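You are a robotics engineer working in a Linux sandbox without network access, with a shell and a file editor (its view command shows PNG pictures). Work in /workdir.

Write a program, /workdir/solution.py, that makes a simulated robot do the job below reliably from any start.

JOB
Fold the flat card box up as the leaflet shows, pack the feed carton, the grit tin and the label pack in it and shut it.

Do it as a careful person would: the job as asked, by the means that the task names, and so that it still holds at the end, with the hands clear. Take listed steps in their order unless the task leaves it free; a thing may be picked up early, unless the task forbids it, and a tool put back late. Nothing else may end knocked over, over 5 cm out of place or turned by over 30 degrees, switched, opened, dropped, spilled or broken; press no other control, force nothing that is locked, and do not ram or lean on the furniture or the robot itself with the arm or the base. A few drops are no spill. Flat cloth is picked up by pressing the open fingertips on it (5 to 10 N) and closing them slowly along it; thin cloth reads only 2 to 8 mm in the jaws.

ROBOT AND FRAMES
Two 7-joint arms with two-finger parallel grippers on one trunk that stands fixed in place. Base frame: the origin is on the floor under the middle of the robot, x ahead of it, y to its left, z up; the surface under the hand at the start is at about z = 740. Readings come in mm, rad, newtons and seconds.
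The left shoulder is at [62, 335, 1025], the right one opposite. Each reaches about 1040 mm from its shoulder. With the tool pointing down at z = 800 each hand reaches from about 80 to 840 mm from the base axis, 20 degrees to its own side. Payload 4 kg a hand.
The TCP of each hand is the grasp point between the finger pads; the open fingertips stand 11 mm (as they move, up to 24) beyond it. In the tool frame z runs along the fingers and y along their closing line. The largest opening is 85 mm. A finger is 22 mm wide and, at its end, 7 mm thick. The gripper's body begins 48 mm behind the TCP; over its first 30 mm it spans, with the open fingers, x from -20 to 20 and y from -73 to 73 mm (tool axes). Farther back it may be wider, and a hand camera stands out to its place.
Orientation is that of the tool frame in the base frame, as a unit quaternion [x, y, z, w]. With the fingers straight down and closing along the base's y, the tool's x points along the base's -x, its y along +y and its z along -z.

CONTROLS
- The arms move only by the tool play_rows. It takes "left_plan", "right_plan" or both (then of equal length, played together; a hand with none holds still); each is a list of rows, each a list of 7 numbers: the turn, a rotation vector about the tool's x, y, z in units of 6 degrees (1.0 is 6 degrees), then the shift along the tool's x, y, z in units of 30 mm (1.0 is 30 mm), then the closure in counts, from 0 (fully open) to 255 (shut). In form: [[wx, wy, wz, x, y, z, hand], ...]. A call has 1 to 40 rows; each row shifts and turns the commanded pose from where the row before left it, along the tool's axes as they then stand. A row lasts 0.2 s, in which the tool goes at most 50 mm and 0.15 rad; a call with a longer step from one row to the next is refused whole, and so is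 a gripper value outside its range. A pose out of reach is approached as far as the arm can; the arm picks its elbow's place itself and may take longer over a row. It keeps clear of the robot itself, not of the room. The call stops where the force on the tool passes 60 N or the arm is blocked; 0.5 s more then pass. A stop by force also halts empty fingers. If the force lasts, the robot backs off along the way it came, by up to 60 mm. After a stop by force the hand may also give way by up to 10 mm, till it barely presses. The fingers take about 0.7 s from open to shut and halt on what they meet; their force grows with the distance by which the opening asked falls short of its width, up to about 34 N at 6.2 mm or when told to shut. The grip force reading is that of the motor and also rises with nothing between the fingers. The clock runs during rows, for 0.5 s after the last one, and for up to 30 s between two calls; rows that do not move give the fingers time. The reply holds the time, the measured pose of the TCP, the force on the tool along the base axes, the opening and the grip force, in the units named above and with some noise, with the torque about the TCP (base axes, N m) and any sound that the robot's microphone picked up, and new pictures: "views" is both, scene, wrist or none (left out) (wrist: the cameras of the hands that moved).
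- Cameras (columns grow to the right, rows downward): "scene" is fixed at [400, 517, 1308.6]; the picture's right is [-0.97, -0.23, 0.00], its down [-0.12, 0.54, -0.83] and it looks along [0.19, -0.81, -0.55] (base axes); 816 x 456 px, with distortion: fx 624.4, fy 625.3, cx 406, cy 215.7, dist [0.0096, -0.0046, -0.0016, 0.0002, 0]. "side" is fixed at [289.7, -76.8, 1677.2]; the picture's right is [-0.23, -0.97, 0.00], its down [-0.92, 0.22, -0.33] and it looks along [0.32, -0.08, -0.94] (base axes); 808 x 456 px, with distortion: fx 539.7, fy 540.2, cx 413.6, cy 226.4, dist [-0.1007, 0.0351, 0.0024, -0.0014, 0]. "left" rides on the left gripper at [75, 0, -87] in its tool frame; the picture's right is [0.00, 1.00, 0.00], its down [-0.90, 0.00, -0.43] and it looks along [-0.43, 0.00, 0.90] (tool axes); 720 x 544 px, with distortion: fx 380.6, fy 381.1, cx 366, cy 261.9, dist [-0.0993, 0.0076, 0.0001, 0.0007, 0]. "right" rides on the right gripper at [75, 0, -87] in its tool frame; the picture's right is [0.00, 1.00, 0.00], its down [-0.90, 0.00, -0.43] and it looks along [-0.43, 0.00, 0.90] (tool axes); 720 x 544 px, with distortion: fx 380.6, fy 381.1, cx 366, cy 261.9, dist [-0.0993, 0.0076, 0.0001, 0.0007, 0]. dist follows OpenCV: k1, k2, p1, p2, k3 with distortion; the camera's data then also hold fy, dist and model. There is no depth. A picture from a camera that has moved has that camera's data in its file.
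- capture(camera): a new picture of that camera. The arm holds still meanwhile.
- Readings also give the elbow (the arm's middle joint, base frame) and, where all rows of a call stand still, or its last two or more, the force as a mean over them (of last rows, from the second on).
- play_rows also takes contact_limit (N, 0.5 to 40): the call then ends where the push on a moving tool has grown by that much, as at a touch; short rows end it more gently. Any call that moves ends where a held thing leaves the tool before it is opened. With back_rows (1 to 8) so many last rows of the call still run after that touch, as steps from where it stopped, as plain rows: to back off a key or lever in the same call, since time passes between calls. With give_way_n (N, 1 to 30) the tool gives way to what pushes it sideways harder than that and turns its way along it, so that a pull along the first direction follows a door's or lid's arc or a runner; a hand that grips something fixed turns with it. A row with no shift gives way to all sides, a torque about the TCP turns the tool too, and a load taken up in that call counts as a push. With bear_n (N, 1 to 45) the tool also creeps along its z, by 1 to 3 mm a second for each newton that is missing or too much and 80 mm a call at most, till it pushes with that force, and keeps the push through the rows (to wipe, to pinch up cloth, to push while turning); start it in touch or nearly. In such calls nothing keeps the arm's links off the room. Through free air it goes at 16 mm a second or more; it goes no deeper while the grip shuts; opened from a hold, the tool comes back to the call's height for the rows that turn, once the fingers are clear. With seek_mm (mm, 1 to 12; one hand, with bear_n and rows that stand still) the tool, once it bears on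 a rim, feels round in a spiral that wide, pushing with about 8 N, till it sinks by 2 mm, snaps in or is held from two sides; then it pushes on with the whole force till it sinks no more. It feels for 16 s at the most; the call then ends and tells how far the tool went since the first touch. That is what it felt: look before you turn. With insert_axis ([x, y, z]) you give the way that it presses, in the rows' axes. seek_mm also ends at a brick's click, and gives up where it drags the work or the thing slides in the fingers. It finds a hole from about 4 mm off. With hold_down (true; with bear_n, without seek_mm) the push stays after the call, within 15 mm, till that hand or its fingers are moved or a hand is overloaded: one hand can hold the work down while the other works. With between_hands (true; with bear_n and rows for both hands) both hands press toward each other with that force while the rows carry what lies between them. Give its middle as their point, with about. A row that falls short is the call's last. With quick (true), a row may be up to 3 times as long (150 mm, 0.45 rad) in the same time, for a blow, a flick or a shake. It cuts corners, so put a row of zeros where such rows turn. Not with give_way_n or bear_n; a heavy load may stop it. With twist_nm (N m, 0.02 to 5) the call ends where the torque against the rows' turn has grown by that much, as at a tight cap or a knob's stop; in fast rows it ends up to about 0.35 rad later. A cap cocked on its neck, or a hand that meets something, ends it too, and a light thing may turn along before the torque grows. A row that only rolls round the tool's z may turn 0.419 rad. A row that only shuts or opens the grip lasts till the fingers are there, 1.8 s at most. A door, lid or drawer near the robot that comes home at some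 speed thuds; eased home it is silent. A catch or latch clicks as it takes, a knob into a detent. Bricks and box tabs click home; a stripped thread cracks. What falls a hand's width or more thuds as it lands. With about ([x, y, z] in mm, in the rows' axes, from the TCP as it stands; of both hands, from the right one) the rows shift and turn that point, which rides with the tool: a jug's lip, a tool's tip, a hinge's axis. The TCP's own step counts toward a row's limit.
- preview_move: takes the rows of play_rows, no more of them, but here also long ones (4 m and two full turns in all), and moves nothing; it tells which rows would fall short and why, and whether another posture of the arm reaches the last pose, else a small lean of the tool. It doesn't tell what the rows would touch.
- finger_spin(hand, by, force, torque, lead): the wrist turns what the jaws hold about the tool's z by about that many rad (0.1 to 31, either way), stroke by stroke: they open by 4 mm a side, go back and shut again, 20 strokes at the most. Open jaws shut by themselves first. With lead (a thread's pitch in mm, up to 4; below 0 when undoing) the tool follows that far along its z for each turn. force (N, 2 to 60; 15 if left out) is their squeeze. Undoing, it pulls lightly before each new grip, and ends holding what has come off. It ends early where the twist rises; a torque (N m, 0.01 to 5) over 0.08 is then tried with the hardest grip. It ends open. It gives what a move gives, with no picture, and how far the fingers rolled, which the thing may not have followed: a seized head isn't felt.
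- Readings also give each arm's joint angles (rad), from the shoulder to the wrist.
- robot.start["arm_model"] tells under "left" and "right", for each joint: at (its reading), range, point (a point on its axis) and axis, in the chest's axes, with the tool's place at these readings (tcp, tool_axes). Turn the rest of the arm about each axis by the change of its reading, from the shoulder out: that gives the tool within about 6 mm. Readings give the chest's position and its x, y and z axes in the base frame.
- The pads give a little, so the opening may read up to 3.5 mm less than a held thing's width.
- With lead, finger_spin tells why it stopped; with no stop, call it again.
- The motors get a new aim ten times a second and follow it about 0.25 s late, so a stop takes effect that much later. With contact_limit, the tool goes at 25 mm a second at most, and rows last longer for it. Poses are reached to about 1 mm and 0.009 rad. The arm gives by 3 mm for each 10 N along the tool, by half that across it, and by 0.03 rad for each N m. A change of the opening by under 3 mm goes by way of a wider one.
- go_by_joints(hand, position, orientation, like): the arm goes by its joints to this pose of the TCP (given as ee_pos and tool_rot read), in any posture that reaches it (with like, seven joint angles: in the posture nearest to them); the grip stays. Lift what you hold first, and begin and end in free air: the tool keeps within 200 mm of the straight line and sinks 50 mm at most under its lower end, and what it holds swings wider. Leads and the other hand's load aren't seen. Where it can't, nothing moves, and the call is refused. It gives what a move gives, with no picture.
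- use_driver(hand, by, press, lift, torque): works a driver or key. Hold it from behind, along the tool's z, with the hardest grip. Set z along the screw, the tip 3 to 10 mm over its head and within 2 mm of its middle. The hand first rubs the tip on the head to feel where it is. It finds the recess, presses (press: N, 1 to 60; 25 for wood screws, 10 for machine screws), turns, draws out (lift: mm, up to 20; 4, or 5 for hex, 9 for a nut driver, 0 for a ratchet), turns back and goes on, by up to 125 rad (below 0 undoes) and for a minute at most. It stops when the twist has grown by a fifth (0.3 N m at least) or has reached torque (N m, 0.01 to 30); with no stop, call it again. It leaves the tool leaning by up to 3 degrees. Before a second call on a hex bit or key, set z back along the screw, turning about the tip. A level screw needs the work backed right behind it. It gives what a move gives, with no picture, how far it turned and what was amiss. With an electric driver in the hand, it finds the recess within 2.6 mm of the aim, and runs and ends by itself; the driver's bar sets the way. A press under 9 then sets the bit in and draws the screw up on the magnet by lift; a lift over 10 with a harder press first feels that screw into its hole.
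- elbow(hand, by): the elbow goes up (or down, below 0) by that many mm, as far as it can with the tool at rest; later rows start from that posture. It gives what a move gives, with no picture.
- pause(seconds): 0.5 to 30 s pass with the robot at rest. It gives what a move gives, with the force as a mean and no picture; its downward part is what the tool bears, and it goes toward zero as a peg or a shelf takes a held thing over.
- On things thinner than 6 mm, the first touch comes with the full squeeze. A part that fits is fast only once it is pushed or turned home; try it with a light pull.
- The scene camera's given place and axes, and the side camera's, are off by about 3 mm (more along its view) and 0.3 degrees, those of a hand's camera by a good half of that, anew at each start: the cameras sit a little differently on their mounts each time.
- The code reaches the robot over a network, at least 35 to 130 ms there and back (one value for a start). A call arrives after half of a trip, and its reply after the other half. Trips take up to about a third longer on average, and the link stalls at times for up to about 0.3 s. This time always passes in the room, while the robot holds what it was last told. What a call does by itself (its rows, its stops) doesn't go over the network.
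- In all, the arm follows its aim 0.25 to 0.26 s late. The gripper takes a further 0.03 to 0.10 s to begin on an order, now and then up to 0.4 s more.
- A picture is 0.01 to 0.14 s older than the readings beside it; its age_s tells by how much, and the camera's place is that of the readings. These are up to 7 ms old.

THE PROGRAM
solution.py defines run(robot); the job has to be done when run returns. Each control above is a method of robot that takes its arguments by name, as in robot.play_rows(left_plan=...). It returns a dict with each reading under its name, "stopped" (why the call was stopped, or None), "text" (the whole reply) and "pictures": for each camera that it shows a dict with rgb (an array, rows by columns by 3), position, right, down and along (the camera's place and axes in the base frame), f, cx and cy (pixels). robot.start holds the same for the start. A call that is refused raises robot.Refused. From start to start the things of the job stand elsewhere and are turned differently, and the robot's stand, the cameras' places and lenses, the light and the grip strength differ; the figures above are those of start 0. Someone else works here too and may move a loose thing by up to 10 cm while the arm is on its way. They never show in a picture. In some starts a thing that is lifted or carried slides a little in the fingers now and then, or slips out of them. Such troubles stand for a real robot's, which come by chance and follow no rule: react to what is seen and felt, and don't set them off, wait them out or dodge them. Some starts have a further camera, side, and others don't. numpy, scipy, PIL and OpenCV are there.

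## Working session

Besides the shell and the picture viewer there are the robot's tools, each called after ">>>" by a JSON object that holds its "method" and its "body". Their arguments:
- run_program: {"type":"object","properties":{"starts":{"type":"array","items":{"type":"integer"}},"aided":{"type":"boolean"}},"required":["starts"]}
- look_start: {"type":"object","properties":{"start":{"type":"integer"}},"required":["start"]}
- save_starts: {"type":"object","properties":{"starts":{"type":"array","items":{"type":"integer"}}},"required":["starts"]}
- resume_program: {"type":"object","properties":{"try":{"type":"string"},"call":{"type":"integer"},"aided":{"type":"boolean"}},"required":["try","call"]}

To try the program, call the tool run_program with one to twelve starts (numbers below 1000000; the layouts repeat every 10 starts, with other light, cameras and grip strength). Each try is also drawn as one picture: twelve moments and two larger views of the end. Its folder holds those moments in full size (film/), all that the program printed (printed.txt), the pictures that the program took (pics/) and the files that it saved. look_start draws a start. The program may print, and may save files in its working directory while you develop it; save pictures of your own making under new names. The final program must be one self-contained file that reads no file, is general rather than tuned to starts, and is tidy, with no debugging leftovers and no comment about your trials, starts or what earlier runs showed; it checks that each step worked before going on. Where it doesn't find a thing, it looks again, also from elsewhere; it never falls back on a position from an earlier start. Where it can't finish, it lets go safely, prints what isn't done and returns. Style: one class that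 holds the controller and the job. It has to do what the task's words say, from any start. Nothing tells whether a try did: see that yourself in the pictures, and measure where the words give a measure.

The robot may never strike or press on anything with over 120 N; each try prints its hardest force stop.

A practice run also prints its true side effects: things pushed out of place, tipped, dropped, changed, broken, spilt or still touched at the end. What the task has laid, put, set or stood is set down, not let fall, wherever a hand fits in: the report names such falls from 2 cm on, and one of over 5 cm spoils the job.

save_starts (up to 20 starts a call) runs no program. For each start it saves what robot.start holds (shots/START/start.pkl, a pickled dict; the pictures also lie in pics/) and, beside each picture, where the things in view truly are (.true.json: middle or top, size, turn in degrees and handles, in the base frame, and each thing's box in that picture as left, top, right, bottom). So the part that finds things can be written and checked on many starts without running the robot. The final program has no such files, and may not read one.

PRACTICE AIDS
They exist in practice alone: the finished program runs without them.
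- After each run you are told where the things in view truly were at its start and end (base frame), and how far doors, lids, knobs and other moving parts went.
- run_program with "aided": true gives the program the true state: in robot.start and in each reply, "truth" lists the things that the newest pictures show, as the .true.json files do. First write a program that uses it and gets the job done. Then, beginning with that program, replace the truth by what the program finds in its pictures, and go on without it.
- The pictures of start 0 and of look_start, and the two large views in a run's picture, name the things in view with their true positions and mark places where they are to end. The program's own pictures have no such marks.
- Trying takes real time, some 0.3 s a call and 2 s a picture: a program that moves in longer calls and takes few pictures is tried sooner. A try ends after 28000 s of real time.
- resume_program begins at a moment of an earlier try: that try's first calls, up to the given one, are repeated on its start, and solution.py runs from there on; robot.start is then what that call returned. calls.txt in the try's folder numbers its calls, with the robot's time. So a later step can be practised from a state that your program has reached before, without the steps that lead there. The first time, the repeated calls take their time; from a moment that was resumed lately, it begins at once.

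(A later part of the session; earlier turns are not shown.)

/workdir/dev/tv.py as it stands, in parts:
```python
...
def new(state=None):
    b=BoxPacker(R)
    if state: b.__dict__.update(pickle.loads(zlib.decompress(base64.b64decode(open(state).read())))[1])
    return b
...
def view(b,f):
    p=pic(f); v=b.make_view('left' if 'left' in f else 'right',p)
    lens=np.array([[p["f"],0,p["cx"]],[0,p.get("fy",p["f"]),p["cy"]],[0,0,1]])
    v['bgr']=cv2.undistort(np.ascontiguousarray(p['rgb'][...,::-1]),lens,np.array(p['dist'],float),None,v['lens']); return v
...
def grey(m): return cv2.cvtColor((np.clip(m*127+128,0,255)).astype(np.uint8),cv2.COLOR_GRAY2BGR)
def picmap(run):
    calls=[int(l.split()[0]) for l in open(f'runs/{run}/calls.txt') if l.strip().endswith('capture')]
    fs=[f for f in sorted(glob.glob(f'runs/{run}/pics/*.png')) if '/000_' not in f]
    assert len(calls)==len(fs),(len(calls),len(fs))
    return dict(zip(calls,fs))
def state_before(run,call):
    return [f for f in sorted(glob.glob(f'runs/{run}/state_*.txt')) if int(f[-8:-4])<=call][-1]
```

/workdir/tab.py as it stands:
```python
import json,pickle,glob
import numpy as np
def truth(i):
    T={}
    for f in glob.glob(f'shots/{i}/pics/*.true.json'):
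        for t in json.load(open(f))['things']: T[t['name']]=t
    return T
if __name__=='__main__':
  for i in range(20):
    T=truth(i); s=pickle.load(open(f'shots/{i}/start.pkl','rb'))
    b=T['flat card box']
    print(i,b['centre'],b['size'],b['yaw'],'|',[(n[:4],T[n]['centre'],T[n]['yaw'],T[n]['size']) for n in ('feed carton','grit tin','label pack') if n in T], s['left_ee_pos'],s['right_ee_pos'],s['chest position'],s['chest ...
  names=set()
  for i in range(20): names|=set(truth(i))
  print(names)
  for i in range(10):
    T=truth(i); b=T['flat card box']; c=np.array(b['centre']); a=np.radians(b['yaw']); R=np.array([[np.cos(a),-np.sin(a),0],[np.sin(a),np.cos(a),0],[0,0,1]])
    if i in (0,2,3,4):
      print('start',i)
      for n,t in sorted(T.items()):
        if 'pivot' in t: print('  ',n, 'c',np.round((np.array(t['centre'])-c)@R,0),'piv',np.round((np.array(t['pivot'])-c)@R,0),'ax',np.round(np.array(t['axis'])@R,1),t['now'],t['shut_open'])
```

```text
truly, at the end (base frame, mm): flat card box middle [532.0, -72.0, 741.0], turned -5.0 degrees; feed carton middle [503.0, -97.0, 752.0], turned -5.0 degrees; flat card box inside top [532.0, -70.0, 743.0], turned -5.0 degrees; grit tin middle [572.0, -97.0, 752.0], turned -100.0 degrees; label pack middle [534.0, -42.0, 752.0], turned -5.0 degrees; flat card box wall top middle [526.0, -140.0, 791.0], turned to 78.8 degrees (shut 90.0, open 0.0); flat card box left front ear middle [473.0, -135.0, 766.0], turned to 89.6 degrees (shut 90.0, open 0.0); flat card box front wall middle [525.0, -143.0, 766.0], turned to 89.5 degrees (shut 90.0, open 0.0); flat card box inner wall middle [526.0, -136.0, 768.0], turned to 100.2 degrees (shut 90.0, open 0.0); flat card box lid flap middle [526.0, -132.0, 770.0], turned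 to 86.9 degrees (shut 90.0, open 0.0); flat card box right front ear middle [578.0, -145.0, 766.0], turned to 89.6 degrees (shut 90.0, open 0.0); flat card box left lid wing middle [457.0, -60.0, 772.0], turned to 92.7 degrees (shut 90.0, open 0.0); flat card box lid middle [533.0, -65.0, 790.0], turned to 92.8 degrees (shut 90.0, open 0.0); flat card box left side middle [451.0, -64.0, 766.0], turned to 89.3 degrees (shut 90.0, open 0.0); flat card box left back ear middle [484.0, 1.0, 766.0], turned to 89.7 degrees (shut 90.0, open 0.0); flat card box back wall middle [539.0, 1.0, 766.0], turned to 87.5 degrees (shut 90.0, open 0.0)
truly, parts that move: flat card box left lid wing turns from 90 (shut) to 0 (open) degrees: 0 at the start, 0 to 161.7 on the way, 92.7 at the end; flat card box lid flap turns from 90 (shut) to 0 (open) degrees: 0 at the start, 0 to 116.7 on the way, 86.9 at the end; flat card box lid turns from 90 (shut) to 0 (open) degrees: -0 at the start, -0.2 to 92.8 on the way, 92.8 at the end; flat card box left back ear turns from 90 (shut) to 0 (open) degrees: 0 at the start, -17.9 to 172 on the way, 89.7 at the end; flat card box inner wall turns from 90 (shut) to 0 (open) degrees: 0 at the start, 0 to 146.2 on the way, 100.2 at the end; flat card box back wall turns from 90 (shut) to 0 (open) degrees: -0 at the start, -0.8 to 90.6 on the way, 87.5 at the end; flat card box right front ear turns from 90 (shut) to 0 (open) degrees: -0 at the start, -9.5 to 149.2 on the way, 89.6 at the end; flat card box wall top turns from 90 (shut) to 0 (open) degrees: -0 at the start, -0 to 80.7 on the way, 78.8 at the end
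The box is folded, packed and shut.
calls 285 t 677.5 cpu 51 wall 1456

start 36: the program ran to its end; ended at 697 s after 289 calls; force stops 0; side effects: none; picture: runs/056_start36/film.png
truly, at the start (base frame, mm): flat card box middle [601.0, 90.0, 741.0], turned 172.0 degrees; feed carton middle [792.0, 202.0, 749.0], turned -114.0 degrees; flat card box inside top [601.0, 88.0, 743.0], turned 172.0 degrees; grit tin middle [810.0, -68.0, 749.0], turned -93.0 degrees; label pack middle [732.0, -230.0, 749.0], turned -55.0 degrees; flat card box right lid wing middle [479.0, -85.0, 741.0], turned to 0.0 degrees (shut 90.0, open 0.0); flat card box lid flap middle [561.0, -181.0, 741.0], turned to 0.0 degrees (shut 90.0, open 0.0); flat card box lid middle [574.0, -96.0, 741.0], turned to 0.0 degrees (shut 90.0, open 0.0); flat card box right side middle [496.0, 105.0, 741.0], turned to -0.0 degrees (shut 90.0, open 0.0); flat card box right back ear middle [483.0, 10.0, 741.0], turned to 0.0 degrees (shut 90.0, open 0.0); flat card box right front ear middle [511.0, 202.0, 741.0], turned to -0.0 degrees (shut 90.0, open 0.0); flat card box back wall middle [587.0, -6.0, 741.0], turned to -0.0 degrees (shut 90.0, open 0.0); flat card box front wall middle [615.0, 185.0, 741.0], turned to -0.0 degrees (shut 90.0, open 0.0); flat card box wall top middle [620.0, 212.0, 741.0], turned to -0.0 degrees (shut 90.0, open 0.0); flat card box left lid wing middle [668.0, -113.0, 741.0], turned to 0.0 degrees (shut 90.0, open 0.0); flat card box inner wall middle [624.0, 240.0, 741.0], turned to 0.0 degrees (shut 90.0, open 0.0)
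truly, at the end (base frame, mm): flat card box middle [529.0, 63.0, 741.0], turned -167.0 degrees; feed carton middle [499.0, 81.0, 752.0], turned -167.0 degrees; flat card box inside top [530.0, 62.0, 743.0], turned -167.0 degrees; grit tin middle [568.0, 92.0, 752.0], turned -100.0 degrees; label pack middle [537.0, 33.0, 752.0], turned 12.0 degrees; flat card box wall top middle [514.0, 130.0, 791.0], turned to 78.2 degrees (shut 90.0, open 0.0); flat card box right front ear middle [463.0, 118.0, 766.0], turned to 89.6 degrees (shut 90.0, open 0.0); flat card box front wall middle [514.0, 133.0, 766.0], turned to 89.5 degrees (shut 90.0, open 0.0); flat card box inner wall middle [515.0, 126.0, 768.0], turned to 100.8 degrees (shut 90.0, open 0.0); flat card box lid flap middle [516.0, 122.0, 770.0], turned to 86.9 degrees (shut 90.0, open 0.0); flat card box left front ear middle [566.0, 142.0, 766.0], turned to 89.6 degrees (shut 90.0, open 0.0); flat card box right lid wing middle [456.0, 42.0, 772.0], turned to 92.8 degrees (shut 90.0, open 0.0); flat card box lid middle [531.0, 56.0, 790.0], turned to 92.8 degrees (shut 90.0, open 0.0); flat card box right side middle [450.0, 45.0, 766.0], turned to 89.3 degrees (shut 90.0, open 0.0); flat card box right back ear middle [491.0, -15.0, 766.0], turned to 89.7 degrees (shut 90.0, open 0.0); flat card box back wall middle [545.0, -8.0, 766.0], turned to 87.5 degrees (shut 90.0, open 0.0)
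truly, parts that move: flat card box right lid wing turns from 90 (shut) to 0 (open) degrees: 0 at the start, 0 to 161.7 on the way, 92.8 at the end; flat card box lid flap turns from 90 (shut) to 0 (open) degrees: 0 at the start, 0 to 120.1 on the way, 86.9 at the end; flat card box lid turns from 90 (shut) to 0 (open) degrees: 0 at the start, -0.3 to 92.8 on the way, 92.8 at the end; flat card box right side turns from 90 (shut) to 0 (open) degrees: -0 at the start, -0 to 144.1 on the way, 89.3 at the end; flat card box right back ear turns from 90 (shut) to 0 (open) degrees: 0 at the start, -22.5 to 170.5 on the way, 89.7 at the end; flat card box right front ear turns from 90 (shut) to 0 (open) degrees: -0 at the start, -22.6 to 149.8 on the way, 89.6 at the end; flat card box back wall turns from 90 (shut) to 0 (open) degrees: -0 at the start, -0.8 to 90.6 on the way, 87.5 at the end; flat card box front wall turns from 90 (shut) to 0 (open) degrees: -0 at the start, -0.2 to 90.6 on the way, 89.5 at the end
The box is folded, packed and shut.
calls 289 t 696.6 cpu 57 wall 1597

start 37: the program ran to its end; ended at 714 s after 328 calls; force stops 0; side effects: none; picture: runs/056_start37/film.png
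truly, at the start (base frame, mm): flat card box middle [576.0, -68.0, 741.0], turned 175.0 degrees; feed carton middle [691.0, 177.0, 749.0], turned 178.0 degrees; flat card box inside top [575.0, -70.0, 743.0], turned 175.0 degrees; grit tin middle [774.0, -88.0, 749.0], turned -1.0 degrees; label pack middle [792.0, 111.0, 749.0], turned 71.0 degrees; flat card box inner wall middle [590.0, 83.0, 741.0], turned to 0.0 degrees (shut 90.0, open 0.0); flat card box right front ear middle [479.0, 39.0, 741.0], turned to -0.0 degrees (shut 90.0, open 0.0); flat card box wall top middle [587.0, 55.0, 741.0], turned to -0.0 degrees (shut 90.0, open 0.0); flat card box right back ear middle [461.0, -154.0, 741.0], turned to 0.0 degrees (shut 90.0, open 0.0); flat card box front wall middle [585.0, 28.0, 741.0], turned to -0.0 degrees (shut 90.0, open 0.0); flat card box right side middle [470.0, -58.0, 741.0], turned to -0.0 degrees (shut 90.0, open 0.0); flat card box right lid wing middle [463.0, -249.0, 741.0], turned to 0.0 degrees (shut 90.0, open 0.0); red tray middle [590.0, 415.0, 760.0], turned -90.0 degrees; flat card box back wall middle [567.0, -164.0, 741.0], turned to -0.0 degrees (shut 90.0, open 0.0); flat card box lid middle [558.0, -255.0, 741.0], turned to 0.0 degrees (shut 90.0, open 0.0); flat card box left front ear middle [690.0, 19.0, 741.0], turned to -0.0 degrees (shut 90.0, open 0.0)
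truly, at the end (base frame, mm): flat card box middle [555.0, -106.0, 741.0], turned -162.0 degrees; feed carton middle [522.0, -88.0, 752.0], turned -162.0 degrees; flat card box inside top [556.0, -108.0, 743.0], turned -162.0 degrees; grit tin middle [586.0, -73.0, 752.0], turned 7.0 degrees; label pack middle [564.0, -135.0, 752.0], turned 19.0 degrees; flat card box wall top middle [534.0, -41.0, 791.0], turned to 78.5 degrees (shut 90.0, open 0.0); flat card box right front ear middle [484.0, -57.0, 766.0], turned to 89.6 degrees (shut 90.0, open 0.0); flat card box front wall middle [533.0, -38.0, 766.0], turned to 89.5 degrees (shut 90.0, open 0.0); flat card box inner wall middle [535.0, -44.0, 768.0], turned to 100.5 degrees (shut 90.0, open 0.0); flat card box lid flap middle [537.0, -49.0, 769.0], turned to 86.7 degrees (shut 90.0, open 0.0); flat card box left front ear middle [584.0, -24.0, 766.0], turned to 89.6 degrees (shut 90.0, open 0.0); flat card box right lid wing middle [483.0, -134.0, 771.0], turned to 89.1 degrees (shut 90.0, open 0.0); flat card box lid middle [558.0, -113.0, 790.0], turned to 93.0 degrees (shut 90.0, open 0.0); flat card box right side middle [478.0, -132.0, 766.0], turned to 89.3 degrees (shut 90.0, open 0.0); flat card box right back ear middle [525.0, -188.0, 766.0], turned to 89.7 degrees (shut 90.0, open 0.0); flat card box back wall middle [578.0, -175.0, 766.0], turned to 87.5 degrees (shut 90.0, open 0.0)
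truly, parts that move: flat card box inner wall turns from 90 (shut) to 0 (open) degrees: 0 at the start, 0 to 147.2 on the way, 100.5 at the end; flat card box right front ear turns from 90 (shut) to 0 (open) degrees: -0 at the start, -19.6 to 151.1 on the way, 89.6 at the end; flat card box wall top turns from 90 (shut) to 0 (open) degrees: -0 at the start, -0.5 to 80.4 on the way, 78.5 at the end; flat card box right back ear turns from 90 (shut) to 0 (open) degrees: 0 at the start, -19.5 to 171.3 on the way, 89.7 at the end; flat card box front wall turns from 90 (shut) to 0 (open) degrees: -0 at the start, -0.2 to 90.5 on the way, 89.5 at the end; flat card box right side turns from 90 (shut) to 0 (open) degrees: -0 at the start, -0 to 143.1 on the way, 89.3 at the end; flat card box right lid wing turns from 90 (shut) to 0 (open) degrees: 0 at the start, 0 to 155.8 on the way, 89.1 at the end; flat card box back wall turns from 90 (shut) to 0 (open) degrees: -0 at the start, -0.6 to 90.6 on the way, 87.5 at the end
The box is folded, packed and shut.
calls 328 t 714.2 cpu 54 wall 1616

start 38: the program ran to its end; ended at 672 s after 303 calls; force stops 0; side effects: none; picture: runs/056_start38/film.png
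truly, at the start (base frame, mm): flat card box middle [543.0, -9.0, 741.0], turned 179.0 degrees; feed carton middle [729.0, 120.0, 749.0], turned 158.0 degrees; flat card box inside top [543.0, -11.0, 743.0], turned 179.0 degrees; grit tin middle [748.0, 40.0, 749.0], turned 23.0 degrees; label pack middle [741.0, -59.0, 749.0], turned 75.0 degrees; flat card box right back ear middle [435.0, -103.0, 741.0], turned to 0.0 degrees (shut 90.0, open 0.0); flat card box right lid wing middle [444.0, -198.0, 741.0], turned to 0.0 degrees (shut 90.0, open 0.0); flat card box inner wall middle [545.0, 143.0, 741.0], turned to 0.0 degrees (shut 90.0, open 0.0); flat card box wall top middle [545.0, 115.0, 741.0], turned to -0.0 degrees (shut 90.0, open 0.0); flat card box front wall middle [544.0, 87.0, 741.0], turned to -0.0 degrees (shut 90.0, open 0.0); flat card box back wall middle [541.0, -105.0, 741.0], turned to -0.0 degrees (shut 90.0, open 0.0); flat card box lid middle [540.0, -196.0, 741.0], turned to 0.0 degrees (shut 90.0, open 0.0); flat card box right front ear middle [438.0, 90.0, 741.0], turned to -0.0 degrees (shut 90.0, open 0.0); flat card box right side middle [437.0, -7.0, 741.0], turned to -0.0 degrees (shut 90.0, open 0.0); flat card box left front ear middle [650.0, 87.0, 741.0], turned to -0.0 degrees (shut 90.0, open 0.0); flat card box lid flap middle [539.0, -283.0, 741.0], turned to 0.0 degrees (shut 90.0, open 0.0)
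truly, at the end (base frame, mm): flat card box middle [548.0, -7.0, 741.0], turned 179.0 degrees; feed carton middle [521.0, 23.0, 752.0], turned 179.0 degrees; flat card box inside top [548.0, -9.0, 743.0], turned 179.0 degrees; grit tin middle [589.0, 12.0, 752.0], turned 53.0 degrees; label pack middle [547.0, -38.0, 752.0], turned -1.0 degrees; flat card box wall top middle [549.0, 62.0, 791.0], turned to 79.1 degrees (shut 90.0, open 0.0); flat card box right front ear middle [497.0, 63.0, 766.0], turned to 89.6 degrees (shut 90.0, open 0.0); flat card box front wall middle [549.0, 65.0, 766.0], turned to 89.5 degrees (shut 90.0, open 0.0); flat card box inner wall middle [549.0, 58.0, 768.0], turned to 99.9 degrees (shut 90.0, open 0.0); flat card box lid flap middle [549.0, 53.0, 769.0], turned to 86.7 degrees (shut 90.0, open 0.0); flat card box left front ear middle [602.0, 61.0, 766.0], turned to 89.6 degrees (shut 90.0, open 0.0); flat card box lid middle [548.0, -14.0, 790.0], turned to 93.0 degrees (shut 90.0, open 0.0); flat card box right lid wing middle [472.0, -10.0, 771.0], turned to 92.0 degrees (shut 90.0, open 0.0); flat card box right side middle [466.0, -5.0, 766.0], turned to 89.3 degrees (shut 90.0, open 0.0); flat card box right back ear middle [493.0, -74.0, 766.0], turned to 89.7 degrees (shut 90.0, open 0.0); flat card box back wall middle [547.0, -80.0, 766.0], turned to 87.5 degrees (shut 90.0, open 0.0)
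truly, parts that move: flat card box right back ear turns from 90 (shut) to 0 (open) degrees: 0 at the start, -13.6 to 172 on the way, 89.7 at the end; flat card box right lid wing turns from 90 (shut) to 0 (open) degrees: 0 at the start, 0 to 160.5 on the way, 92 at the end; flat card box inner wall turns from 90 (shut) to 0 (open) degrees: 0 at the start, 0 to 147.3 on the way, 99.9 at the end; flat card box wall top turns from 90 (shut) to 0 (open) degrees: -0 at the start, -0.3 to 80.8 on the way, 79.1 at the end; flat card box front wall turns from 90 (shut) to 0 (open) degrees: -0 at the start, -0.2 to 90.6 on the way, 89.5 at the end; flat card box back wall turns from 90 (shut) to 0 (open) degrees: -0 at the start, -0.9 to 90.6 on the way, 87.5 at the end; flat card box lid turns from 90 (shut) to 0 (open) degrees: 0 at the start, -0.5 to 93 on the way, 93 at the end; flat card box right front ear turns from 90 (shut) to 0 (open) degrees: -0 at the start, -13.6 to 150 on the way, 89.6 at the end
The box is folded, packed and shut.
calls 303 t 671.9 cpu 46 wall 1541

start 39: the program ran to its end; ended at 834 s after 390 calls; force stops 0; side effects: none; picture: runs/056_start39/film.png
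truly, at the start (base frame, mm): flat card box middle [470.0, 14.0, 741.0], turned -179.0 degrees; feed carton middle [697.0, 65.0, 749.0], turned 150.0 degrees; flat card box inside top [470.0, 12.0, 743.0], turned -179.0 degrees; grit tin middle [661.0, -39.0, 749.0], turned -87.0 degrees; label pack middle [702.0, -180.0, 749.0], turned -69.0 degrees; flat card box lid flap middle [476.0, -260.0, 741.0], turned to 0.0 degrees (shut 90.0, open 0.0); flat card box inner wall middle [466.0, 165.0, 741.0], turned to 0.0 degrees (shut 90.0, open 0.0); flat card box wall top middle [467.0, 138.0, 741.0], turned to -0.0 degrees (shut 90.0, open 0.0); flat card box left lid wing middle [570.0, -174.0, 741.0], turned to 0.0 degrees (shut 90.0, open 0.0); flat card box front wall middle [467.0, 110.0, 741.0], turned to -0.0 degrees (shut 90.0, open 0.0); red tray middle [490.0, 365.0, 760.0], turned -90.0 degrees; flat card box lid middle [474.0, -173.0, 741.0], turned to 0.0 degrees (shut 90.0, open 0.0); flat card box left front ear middle [573.0, 114.0, 741.0], turned to -0.0 degrees (shut 90.0, open 0.0); flat card box right front ear middle [361.0, 109.0, 741.0], turned to -0.0 degrees (shut 90.0, open 0.0); flat card box right lid wing middle [379.0, -179.0, 741.0], turned to 0.0 degrees (shut 90.0, open 0.0); flat card box left back ear middle [578.0, -79.0, 741.0], turned to 0.0 degrees (shut 90.0, open 0.0)
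truly, at the end (base frame, mm): flat card box middle [548.0, -80.0, 741.0], turned -173.0 degrees; feed carton middle [519.0, -54.0, 752.0], turned -173.0 degrees; flat card box inside top [548.0, -82.0, 743.0], turned -173.0 degrees; grit tin middle [587.0, -56.0, 752.0], turned -76.0 degrees; label pack middle [552.0, -109.0, 752.0], turned 7.0 degrees; flat card box wall top middle [539.0, -12.0, 791.0], turned to 78.3 degrees (shut 90.0, open 0.0); flat card box right front ear middle [487.0, -19.0, 766.0], turned to 89.6 degrees (shut 90.0, open 0.0); flat card box front wall middle [539.0, -9.0, 766.0], turned to 89.5 degrees (shut 90.0, open 0.0); flat card box inner wall middle [540.0, -16.0, 768.0], turned to 100.6 degrees (shut 90.0, open 0.0); flat card box lid flap middle [540.0, -20.0, 769.0], turned to 86.6 degrees (shut 90.0, open 0.0); flat card box left front ear middle [591.0, -6.0, 766.0], turned to 89.6 degrees (shut 90.0, open 0.0); flat card box right lid wing middle [472.0, -94.0, 771.0], turned to 90.4 degrees (shut 90.0, open 0.0); flat card box lid middle [549.0, -87.0, 790.0], turned to 93.1 degrees (shut 90.0, open 0.0); flat card box right side middle [467.0, -90.0, 766.0], turned to 89.5 degrees (shut 90.0, open 0.0); flat card box right back ear middle [502.0, -155.0, 766.0], turned to 89.5 degrees (shut 90.0, open 0.0); flat card box back wall middle [557.0, -152.0, 766.0], turned to 87.4 degrees (shut 90.0, open 0.0)
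truly, parts that move: flat card box lid flap turns from 90 (shut) to 0 (open) degrees: 0 at the start, 0 to 113.6 on the way, 86.6 at the end; flat card box inner wall turns from 90 (shut) to 0 (open) degrees: 0 at the start, 0 to 148.6 on the way, 100.6 at the end; flat card box wall top turns from 90 (shut) to 0 (open) degrees: -0 at the start, -0.2 to 79.8 on the way, 78.3 at the end; flat card box left lid wing turns from 90 (shut) to 0 (open) degrees: 0 at the start, 0 to 159.6 on the way, 90.8 at the end; flat card box front wall turns from 90 (shut) to 0 (open) degrees: -0 at the start, -0.2 to 90.6 on the way, 89.5 at the end; flat card box lid turns from 90 (shut) to 0 (open) degrees: 0 at the start, -0.5 to 93.1 on the way, 93.1 at the end; flat card box left front ear turns from 90 (shut) to 0 (open) degrees: -0 at the start, -9.5 to 145.7 on the way, 89.6 at the end; flat card box right front ear turns from 90 (shut) to 0 (open) degrees: -0 at the start, -23.6 to 154.8 on the way, 89.6 at the end
Setback in folding the far wing: the box can't be made out
  at call 206
Setback in folding the far wing: nothing to bear on
  at call 229
The box is folded, packed and shut.
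calls 390 t 834.2 cpu 61 wall 1847

start 21: the program ran to its end; ended at 645 s after 287 calls; force stops 0; side effects: none; picture: runs/056_start21/film.png
truly, at the start (base frame, mm): flat card box middle [533.0, -49.0, 741.0], turned 9.0 degrees; feed carton middle [764.0, 108.0, 749.0], turned 61.0 degrees; flat card box inside top [533.0, -47.0, 743.0], turned 9.0 degrees; grit tin middle [709.0, 216.0, 749.0], turned 13.0 degrees; label pack middle [724.0, -26.0, 749.0], turned -91.0 degrees; flat card box left front ear middle [444.0, -162.0, 741.0], turned to -0.0 degrees (shut 90.0, open 0.0); flat card box left side middle [428.0, -66.0, 741.0], turned to -0.0 degrees (shut 90.0, open 0.0); flat card box front wall middle [549.0, -144.0, 741.0], turned to -0.0 degrees (shut 90.0, open 0.0); flat card box wall top middle [553.0, -171.0, 741.0], turned to -0.0 degrees (shut 90.0, open 0.0); flat card box inner wall middle [557.0, -199.0, 741.0], turned to 0.0 degrees (shut 90.0, open 0.0); flat card box lid flap middle [490.0, 221.0, 741.0], turned to 0.0 degrees (shut 90.0, open 0.0); flat card box left back ear middle [413.0, 29.0, 741.0], turned to 0.0 degrees (shut 90.0, open 0.0); flat card box back wall middle [518.0, 46.0, 741.0], turned to -0.0 degrees (shut 90.0, open 0.0); flat card box lid middle [504.0, 136.0, 741.0], turned to -0.0 degrees (shut 90.0, open 0.0); flat card box left lid wing middle [409.0, 124.0, 741.0], turned to 0.0 degrees (shut 90.0, open 0.0); flat card box right front ear middle [653.0, -128.0, 741.0], turned to -0.0 degrees (shut 90.0, open 0.0)
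truly, at the end (base frame, mm): flat card box middle [521.0, -48.0, 741.0], turned 0.0 degrees; feed carton middle [496.0, -77.0, 752.0], turned 0.0 degrees; flat card box inside top [521.0, -47.0, 743.0], turned 0.0 degrees; grit tin middle [564.0, -69.0, 752.0], turned 9.0 degrees; label pack middle [522.0, -17.0, 752.0], turned -180.0 degrees; flat card box wall top middle [521.0, -117.0, 791.0], turned to 78.5 degrees (shut 90.0, open 0.0); flat card box left front ear middle [469.0, -116.0, 766.0], turned to 89.6 degrees (shut 90.0, open 0.0); flat card box front wall middle [521.0, -120.0, 766.0], turned to 89.5 degrees (shut 90.0, open 0.0); flat card box inner wall middle [521.0, -113.0, 768.0], turned to 100.5 degrees (shut 90.0, open 0.0); flat card box lid flap middle [521.0, -109.0, 769.0], turned to 87.1 degrees (shut 90.0, open 0.0); flat card box right front ear middle [574.0, -117.0, 766.0], turned to 89.6 degrees (shut 90.0, open 0.0); flat card box left lid wing middle [445.0, -44.0, 771.0], turned to 92.0 degrees (shut 90.0, open 0.0); flat card box lid middle [521.0, -41.0, 790.0], turned to 92.7 degrees (shut 90.0, open 0.0); flat card box left side middle [439.0, -48.0, 766.0], turned to 89.3 degrees (shut 90.0, open 0.0); flat card box left back ear middle [467.0, 20.0, 766.0], turned to 89.4 degrees (shut 90.0, open 0.0); flat card box back wall middle [522.0, 24.0, 766.0], turned to 87.8 degrees (shut 90.0, open 0.0)
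truly, parts that move: flat card box left front ear turns from 90 (shut) to 0 (open) degrees: -0 at the start, -21 to 149.3 on the way, 89.6 at the end; flat card box left side turns from 90 (shut) to 0 (open) degrees: -0 at the start, -0 to 143.6 on the way, 89.3 at the end; flat card box front wall turns from 90 (shut) to 0 (open) degrees: -0 at the start, -0.2 to 90.6 on the way, 89.5 at the end; flat card box wall top turns from 90 (shut) to 0 (open) degrees: -0 at the start, -0 to 80.5 on the way, 78.5 at the end; flat card box inner wall turns from 90 (shut) to 0 (open) degrees: 0 at the start, 0 to 146.3 on the way, 100.5 at the end; flat card box lid flap turns from 90 (shut) to 0 (open) degrees: 0 at the start, 0 to 119.5 on the way, 87.1 at the end; flat card box left back ear turns from 90 (shut) to 0 (open) degrees: 0 at the start, -21 to 172 on the way, 89.4 at the end; flat card box back wall turns from 90 (shut) to 0 (open) degrees: -0 at the start, -0.9 to 90.6 on the way, 87.8 at the end
The box is folded, packed and shut.
calls 287 t 644.5 cpu 46 wall 1461
```

```bash
cd /workdir; cp -r src keep/src_056; awk '$1>=232 && $1<=275' runs/056_start31/log.txt | grep -v "travel\|retreat" | cut -c1-170 | head -44; echo ------; awk '$1>=192 && $1<=245' runs/056_start39/log.txt | cut -c1-210 | grep -v "retreat\|locate" | head -60
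```

```text
232 look r () True q0.98 [521.  -43.4  -0.3]  fw=90 wt=85 iw=95 fl=59 ns=90 nfe=90 nbe=93 nw=96 fs=90 ffe=90 fbe=93 fw=94
232 locate label pack False q-1.00 [521.  -43.4   3.   -0.3] None [0. 0. 3.]
232 grasp Grasp(hand='right', spin=180, pitch=15, roll=0)
234 locate label pack True q0.99 [725.4 -26.    0.  -90.8] None [204.3  18.5   0. ]
235   pick_up r tip[203.7  11.1  31.5] d[-0.5 -0.1  0.2] F[ 0.  -0.2  0.4] g38.7
236   pick_up r tip[204.4  18.2   4.5] d[ 0.1 -0.2  0.2] F[1.1 0.3 0. ] g38.7
237   pick_up r tip[204.3  19.    4.8] d[-0.   0.5  0.4] F[-0.1 -0.1 -0.3] g30.3
238   pick_up r tip[204.3  19.1   4.1] d[-0.   0.5  0.4] F[-0.4  0.5  0.6] g25.9
239   set_down r tip[143.2  22.3  64.6] d[0.1 0.7 0.3] F[ 0.1  0.1 -0.2] g25.9
240   set_down r tip[-0.2 29.1 67.1] d[-0.1 -0.1 -0.2] F[ 0.  -0.2 -0.6] g25.9
241 inhand [-24.2   0.1   0. ]
242   set_down r tip[25.4 30.1 34.2] d[1.2 1.  0.8] F[1.1 0.3 0.6] g25.9
243    ! stopped in row 1 (right hand): the force on the tool changed by as much as was asked; the commanded pose now lies on the row's line, as far along as the tool go
243   set_down r tip[24.6 28.6 17.5] d[ 0.4 -0.4 18.1] F[-0.5 -0.4  0.1] g25.9
244   set_down r tip[16.9 28.9 45.2] d[-0.4  0.4  0.2] F[0.7 0.3 0.1] g36.2
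246 look r () True q0.98 [521.  -43.3  -0.3]  fw=90 wt=85 iw=95 fl=60 ns=90 nfe=90 nbe=93 nw=96 fs=90 ffe=90 fbe=93 fw=94
246 locate label pack True q1.00 [545.5 -12.7   3.    0.5] None [24.3 30.7  3. ]
246 RETREAT <run_path>.Setback: it doesn't lie at its spot
251 look r () True q0.98 [521.1 -43.2  -0.3]  fw=90 wt=85 iw=95 fl=60 ns=90 nfe=90 nbe=93 nw=96 fs=90 ffe=90 fbe=93 fw=94
251 locate label pack True q1.00 [545.5 -12.6   3.    0.5] None [24.2 30.7  3. ]
251 grasp Grasp(hand='right', spin=0, pitch=10, roll=12)
253 locate label pack True q0.65 [544.8 -13.8   3.   -0.1] None [23.6 29.5  3. ]
254   pick_up r tip[18.3 24.1 39.2] d[-0.4  0.3  0.3] F[-0.3  1.1 -0.6] g39.2
255    ! stopped in row 1 (right hand): the force on the tool changed by as much as was asked; the commanded pose now lies on the row's line, as far along as the tool go
255   pick_up r tip[22.7 27.8 21. ] d[-0.9 -1.8  9.1] F[0.1 0.5 3. ] g39.2
255 RETREAT <run_path>.Setback: the fingers came down on something
264 locate label pack True q1.00 [546.1 -14.    3.   -0.4] None [24.8 29.3  3. ]
266 look r () True q0.98 [521.2 -43.4  -0.3]  fw=90 wt=85 iw=95 fl=60 ns=90 nfe=90 nbe=93 nw=96 fs=90 ffe=90 fbe=93 fw=94
266 locate label pack True q1.00 [545.5 -13.    3.    0.4] None [24.2 30.6  3. ]
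266 grasp Grasp(hand='right', spin=0, pitch=0, roll=16)
268 locate label pack True q0.94 [544.5 -13.6   3.    0. ] None [23.1 29.9  3. ]
269   pick_up r tip[22.1 21.8 37.7] d[-1.1 -0.3 -1. ] F[ 1.3  0.4 -0.3] g38.5
270   pick_up r tip[21.7 29.8 11.3] d[-1.4 -0.  -0.4] F[1.2 0.9 0.7] g38.5
271   pick_up r tip[21.6 29.9  9.7] d[-1.5  0.  -0.9] F[0.4 0.6 0.3] g29.9
272   pick_up r tip[21.6 30.1  9.2] d[-1.5  0.1 -0.7] F[-0.1 -0.6  0.6] g28.7
273   set_down r tip[16.2 30.3 68.8] d[-0.   0.7 -0.2] F[ 0.  -0.3 -0.4] g28.7
274   set_down r tip[-1.4 29.9 65.8] d[-1.3  0.8 -1. ] F[0.7 0.3 0.4] g28.7
275 inhand [ 2.3 -1.   0. ]
------
192 look r ('far back ear',) True q1.00 [ 580.6 -266.3  198.3]  fw=90 wt=85 iw=95 ns=90 nfe=90 nbe=93 fs=90 ffe=90 fbe=93
192 end [ 580.6 -266.3  198.3]  fw=90 wt=85 iw=95 ns=90 nfe=90 nbe=93 fs=90 ffe=90 fbe=93
192 ===== folding the far wing 427s
192 place wings [520.  28. 180.]
193   let_go l tip[  0.4 -62.9  73.1] d[ 0.9  0.3 -1.6] F[ 0.4  0.1 -0.3] g0.2
194   travel l tip[ -66.1 -168.9  196.1] d[1.9 1.2 1.2] F[-0.5  0.5 -0.3] g0.2
195 look r () True q1.00 [ 580.6 -266.3  198.3]  fw=90 wt=85 iw=95 ns=90 nfe=90 nbe=93 fs=90 ffe=90 fbe=93
196   travel r tip[-84.3   0.3  63.9] d[-2.3  0.2 -3.1] F[-0.4 -0.7  0.2] g33.8
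197   make_room r tip[-81.8   0.3  26.6] d[ 0.2  0.2 -0.4] F[ 0.8  0.6 -0.1] g33.8
198   make_room r tip[-81.6   0.4  26.1] d[ 0.4  0.4 -0.1] F[ 0.3  0.8 -0.6] g2.7
199    ! right hand out of reach, approached as far as the arm can: row 8 (row 8: the arm would meet the other arm; short by 11.0 mm and 0.017 rad)
199   make_room r tip[-70.7 -96.1  26.2] d[-27.6 228.   -0.8] F[-0.4  0.1  0.8] g2.7
200   make_room r tip[-36.7 225.2  26.9] d[ 0.   0.  -0.1] F[ 0.7 -0.1 -0.2] g33.7
201   travel r tip[-67.1 248.3 195.5] d[ 1.  -1.6  0.5] F[-0.9 -0.3 -1.1] g0.0
202 look r () False q0.31 [520.  28. 180.]  fw=90 wt=85 iw=95 ns=90 nfe=90 nbe=93 fs=90 ffe=90 fbe=93
203   travel r tip[  2.7 250.4 245.5] d[0.8 0.5 0.5] F[ 0.8 -0.1  0.4] g0.0
204 look r () False q0.24 [520.  28. 180.]  fw=90 wt=85 iw=95 ns=90 nfe=90 nbe=93 fs=90 ffe=90 fbe=93
205   travel r tip[-107.6  249.   281.4] d[ 0.4 -0.9 -3.6] F[ 0.6  0.6 -0.8] g0.0
206 look r () False q0.00 [520.  28. 180.]  fw=90 wt=85 iw=95 ns=90 nfe=90 nbe=93 fs=90 ffe=90 fbe=93
206 RETREAT <run_path>.Setback: the box can't be made out
208   travel r tip[-70.7 250.7 193.7] d[-2.6  0.8 -1.3] F[ 0.6 -0.3 -0.5] g0.0
210   travel l tip[ -65.6 -168.5  194.7] d[ 2.4  1.5 -0.3] F[ 0.9 -0.1  0.4] g0.2
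211   travel l tip[ -36.2 -171.9  271.1] d[-0.1  0.2  0.2] F[-0.9 -0.5 -1.1] g0.2
213   travel l tip[ -69.  -170.8  193.8] d[-1.  -0.8 -1.2] F[-0.8 -1.1  0.7] g0.2
214   travel r tip[-36.7 228.  270.2] d[-0.7 -0.1 -0.8] F[0.  0.4 0.2] g0.0
216   travel r tip[-69.2 248.8 195.9] d[-1.1 -1.2  1. ] F[ 0.9 -0.2 -0.4] g0.0
216 place wings None
217 look l () True q1.00 [ 563.3 -179.9  192.9]  fw=90 wt=85 iw=95 ns=90 nfe=90 nbe=93 fs=90 ffe=90 fbe=93
218    ! left hand out of reach, approached as far as the arm can: row 18 (row 18: joint 4 at its end (1 is at the shoulder); short by 24.0 mm and 0.017 rad)
219    ! left hand out of reach, approached as far as the arm can: row 2 (row 2: joint 4 at its end (1 is at the shoulder); short by 30.0 mm and 0.017 rad)
220    ! left hand out of reach, approached as far as the arm can: row 1 (row 1: joint 4 at its end (1 is at the shoulder); short by 11.0 mm and 0.0 rad)
220   travel l tip[ -1.2 147.3  60.5] d[ -1.4 -12.9  39.8] F[ 0.4 -0.  -0.5] g0.2
220   travel l tip[ -1.2 147.3  60.5] d[ -1.4 -12.9  39.8] F[ 0.4 -0.  -0.5] g0.2
220   travel l tip[ -1.2 147.3  60.5] d[ -1.4 -12.9  39.8] F[ 0.4 -0.  -0.5] g0.2
221    ! left hand out of reach, approached as far as the arm can: row 7 (row 7: joint 4 at its end (1 is at the shoulder); short by 6.0 mm and 0.017 rad)
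221   hold l tip[ -3.6 151.7  26.4] d[-3.9 -8.5 22.7] F[-0.4 -0.6  0.4] g0.2
222   bear l tip[ -2.3 150.9  22. ] d[ 1.3 -0.8 -1.4] F[-0.  -0.7  0.2] g0.2
223   bear l tip[ -2.9 151.2  19.2] d[ 0.7 -0.5 -1.2] F[ 0.1 -1.6 -0.1] g0.2
224   bear l tip[ -3.5 152.2  16.7] d[ 0.1  0.4 -0.7] F[ 0.1 -0.6  0. ] g0.2
225   bear l tip[ -3.9 151.8  12.6] d[-0.2  0.2 -1.8] F[-0.6  0.1  0.7] g0.2
226   bear l tip[ -2.8 151.8  10.8] d[ 0.8  0.1 -0.6] F[-0.1  0.2 -0.2] g0.2
227   bear l tip[ -2.5 152.7   8. ] d[ 1.1  1.  -0.4] F[ 0.9 -0.3 -0.3] g0.2
228   bear l tip[ -4.2 152.4   5.2] d[-0.6  0.7 -0.2] F[-0.8  0.9  0.3] g0.2
229   bear l tip[ -3.5 153.6   4.4] d[0.1 1.9 2. ] F[-1.  -0.2  3. ] g0.2
229 RETREAT <run_path>.Setback: nothing to bear on
231   travel r tip[-67.  247.1 195.3] d[ 1.1 -2.9  0.4] F[0.7 0.2 1.1] g0.0
233    ! left hand out of reach, approached as far as the arm can: row 3 (row 3: joint 4 at its end (1 is at the shoulder); short by 12.0 mm and 0.0 rad)
234   travel l tip[ -68.9 -168.7  193.1] d[-0.7  1.2 -1.8] F[ 0.5  1.1 -0.1] g0.2
234   travel l tip[ -68.9 -168.7  193.1] d[-0.7  1.2 -1.8] F[ 0.5  1.1 -0.1] g0.2
235   travel l tip[   8.3 -386.3  266.5] d[ 0.6  1.7 -4.4] F[-0.5 -0.2  0.4] g0.2
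237   travel l tip[ -70.1 -170.   197.6] d[-2.1  0.1  2.6] F[-0.3  0.2  0.6] g0.2
238   travel r tip[-79.1   4.3 269.9] d[ 2.7  2.6 -1.1] F[0.2 0.5 0.2] g0.0
240   travel r tip[-66.3 251.4 190.6] d[ 1.6  1.3 -4.4] F[-0.3  0.   0.7] g0.0
240 place wings [520.  28. 180.]
241 look r () True q1.00 [ 563.2 -179.2  193. ]  fw=90 wt=85 iw=95 ns=90 nfe=90 nbe=93 fs=90 ffe=90 fbe=93
242   travel r tip[-82.7  -1.5  72.5] d[-0.7 -1.5  5.5] F[-0.7 -0.4 -1. ] g34.0
243   make_room r tip[-81.8   0.2  25.1] d[ 0.3  0.2 -1.9] F[ 0.4 -0.  -0.4] g34.0
244   make_room r tip[-81.7   0.2  24.5] d[ 0.3  0.2 -1.7] F[ 0.7 -0.3  0.8] g3.1
245    ! right hand out of reach, approached as far as the arm can: row 8 (row 8: the arm would meet the other arm; short by 10.0 mm and 0.017 rad)
245   make_room r tip[-78.6 -96.9  25.3] d[ -3.  133.1  -1.7] F[ 0.2  0.  -0.3] g3.1
```

View /workdir/runs/056_start31/film.png

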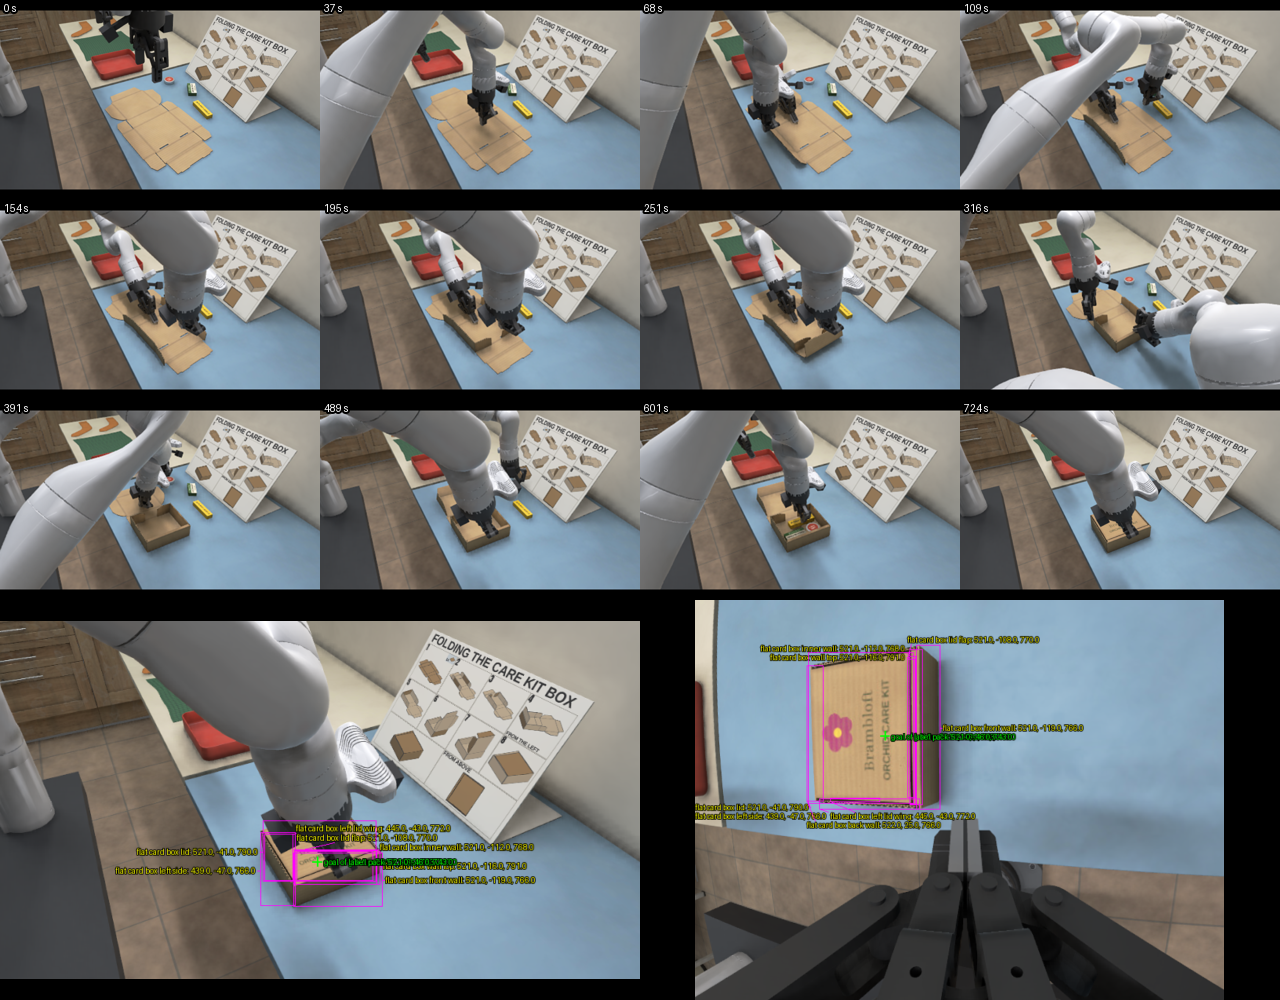

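```bash
cd /workdir; grep -h "place .*\[" runs/056_start3?/log.txt | head -30; grep "=====\|place .*\[\| end " runs/056_start39/log.txt | cut -c1-60 | head -30; grep -h inhand runs/056_*/log.txt | cut -d' ' -f3- | tr '\n' ' '; cat > /tmp/a.py <<'E'
exec(open('dev/tv.py').read())
run='056_start31'; pm=picmap(run); b=new(state_before(run,241)); v=view(b,pm[241])
v2=view(b,picmap('056_start34')[[int(l.split()[0]) for l in open('runs/056_start34/log.txt') if 'inhand' in l][-1]])
cv2.imwrite('/tmp/a.png',np.vstack([np.hstack([x['bgr'],grey(x['maps']['label pack'])]) for x in (v,v2)])[::1,::1])
E
python3 /tmp/a.py
```

```text
36 place far side [ 510. -280.  384.]
98 place front wall [ 550. -182.  384.]
168 place back ears [ 440. -182.  348.]
133 place wings [520. -42.   0.]
40 place far side [550. -70. 198.]
38 place far side [ 530. -154.  198.]
36 place far side [530. -84.   0.]
65 place front wall [530. -70. 354.]
35 place far side [530.  56. 192.]
36 place far side [ 550. -112.  198.]
73 place front wall [ 580. -266.  198.]
192 place wings [520.  28. 180.]
240 place wings [520.  28. 180.]
0 ===== finding the box and the things 0s
16 end [469.4  14.5 181.3] 
16 ===== folding the near side 44s
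36 end [471.   14.4 181.1]  ns=87
36 ===== folding the far side 101s
52 end [467.1  14.7 182. ]  ns=87 fs=83
52 ===== folding the near front ear 155s
64 end [471.8  14.3 180.7]  ns=87 nfe=81 fs=83
64 ===== folding the far front ear 178s
73 end [471.9  14.2 180.8]  ns=87 nfe=81 fs=84 ffe=81
73 ===== folding the inner wall 202s
73 place front wall [ 580. -266.  198.]
106 end [ 580.1 -268.8  197.5]  wt=6 iw=74 ns=87 nfe=81 fs=8
106 ===== locking the front wall 276s
138    ! left hand out of reach, approached as far as the ar
139    ! left hand out of reach, approached as far as the ar
140    ! left hand out of reach, approached as far as the ar
141    ! left hand out of reach, approached as far as the ar
142    ! left hand out of reach, approached as far as the ar
162 end [ 579.1 -267.8  197.5]  fw=90 wt=85 iw=95 ns=90 nfe=
162 ===== folding the near back ear 367s
183 end [ 580.8 -266.3  198.6]  fw=90 wt=85 iw=95 ns=90 nfe=
183 ===== folding the far back ear 405s
192 end [ 580.6 -266.3  198.3]  fw=90 wt=85 iw=95 ns=90 nfe=
192 ===== folding the far wing 427s
192 place wings [520.  28. 180.]
218    ! left hand out of reach, approached as far as the ar
219    ! left hand out of reach, approached as far as the ar
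220    ! left hand out of reach, approached as far as the ar
221    ! left hand out of reach, approached as far as the ar
[-0.4 -0.6  0. ] [-1.  -0.4  0. ] [ 0.5 -0.2  0. ] [ 1.  -0.6  0. ] [-0.8 -1.9  0. ] [ 0.5 -2.4  0. ] [-0.3 -0.2  0. ] [-0.5 -0.7  0. ] [-24.2   0.1   0. ] [ 2.3 -1.   0. ] [0.1 0.1 0. ] [-2.7 -0.   0. ] [ 2.2 -1.   0. ] [-0.   0.1  0. ] [-0.2  0.5  0. ] [ 0.9 -2.1  0. ] [ 0.7 -0.   0. ] [-0.8  0.1  0. ] [0.6 0.1 0. ] [ 0.2 -0.9  0. ] [-1.  -1.1  0. ] [1.3 0.3 0. ] [-0.8  0.4  0. ] [-1.2 -0.9  0. ] [ 0.4 -1.5  0. ] [0.4 0.3 0. ] [ 0.4 -0.1  0. ] [ 1.9 -0.5  0. ] [-1.3  0.   0. ] [-2.  -0.5  0. ] [-1.9 -0.7  0. ] [-0.9  0.   0. ] [-1.2 -0.5  0. ] [ 0.6 -1.   0. ] 
```

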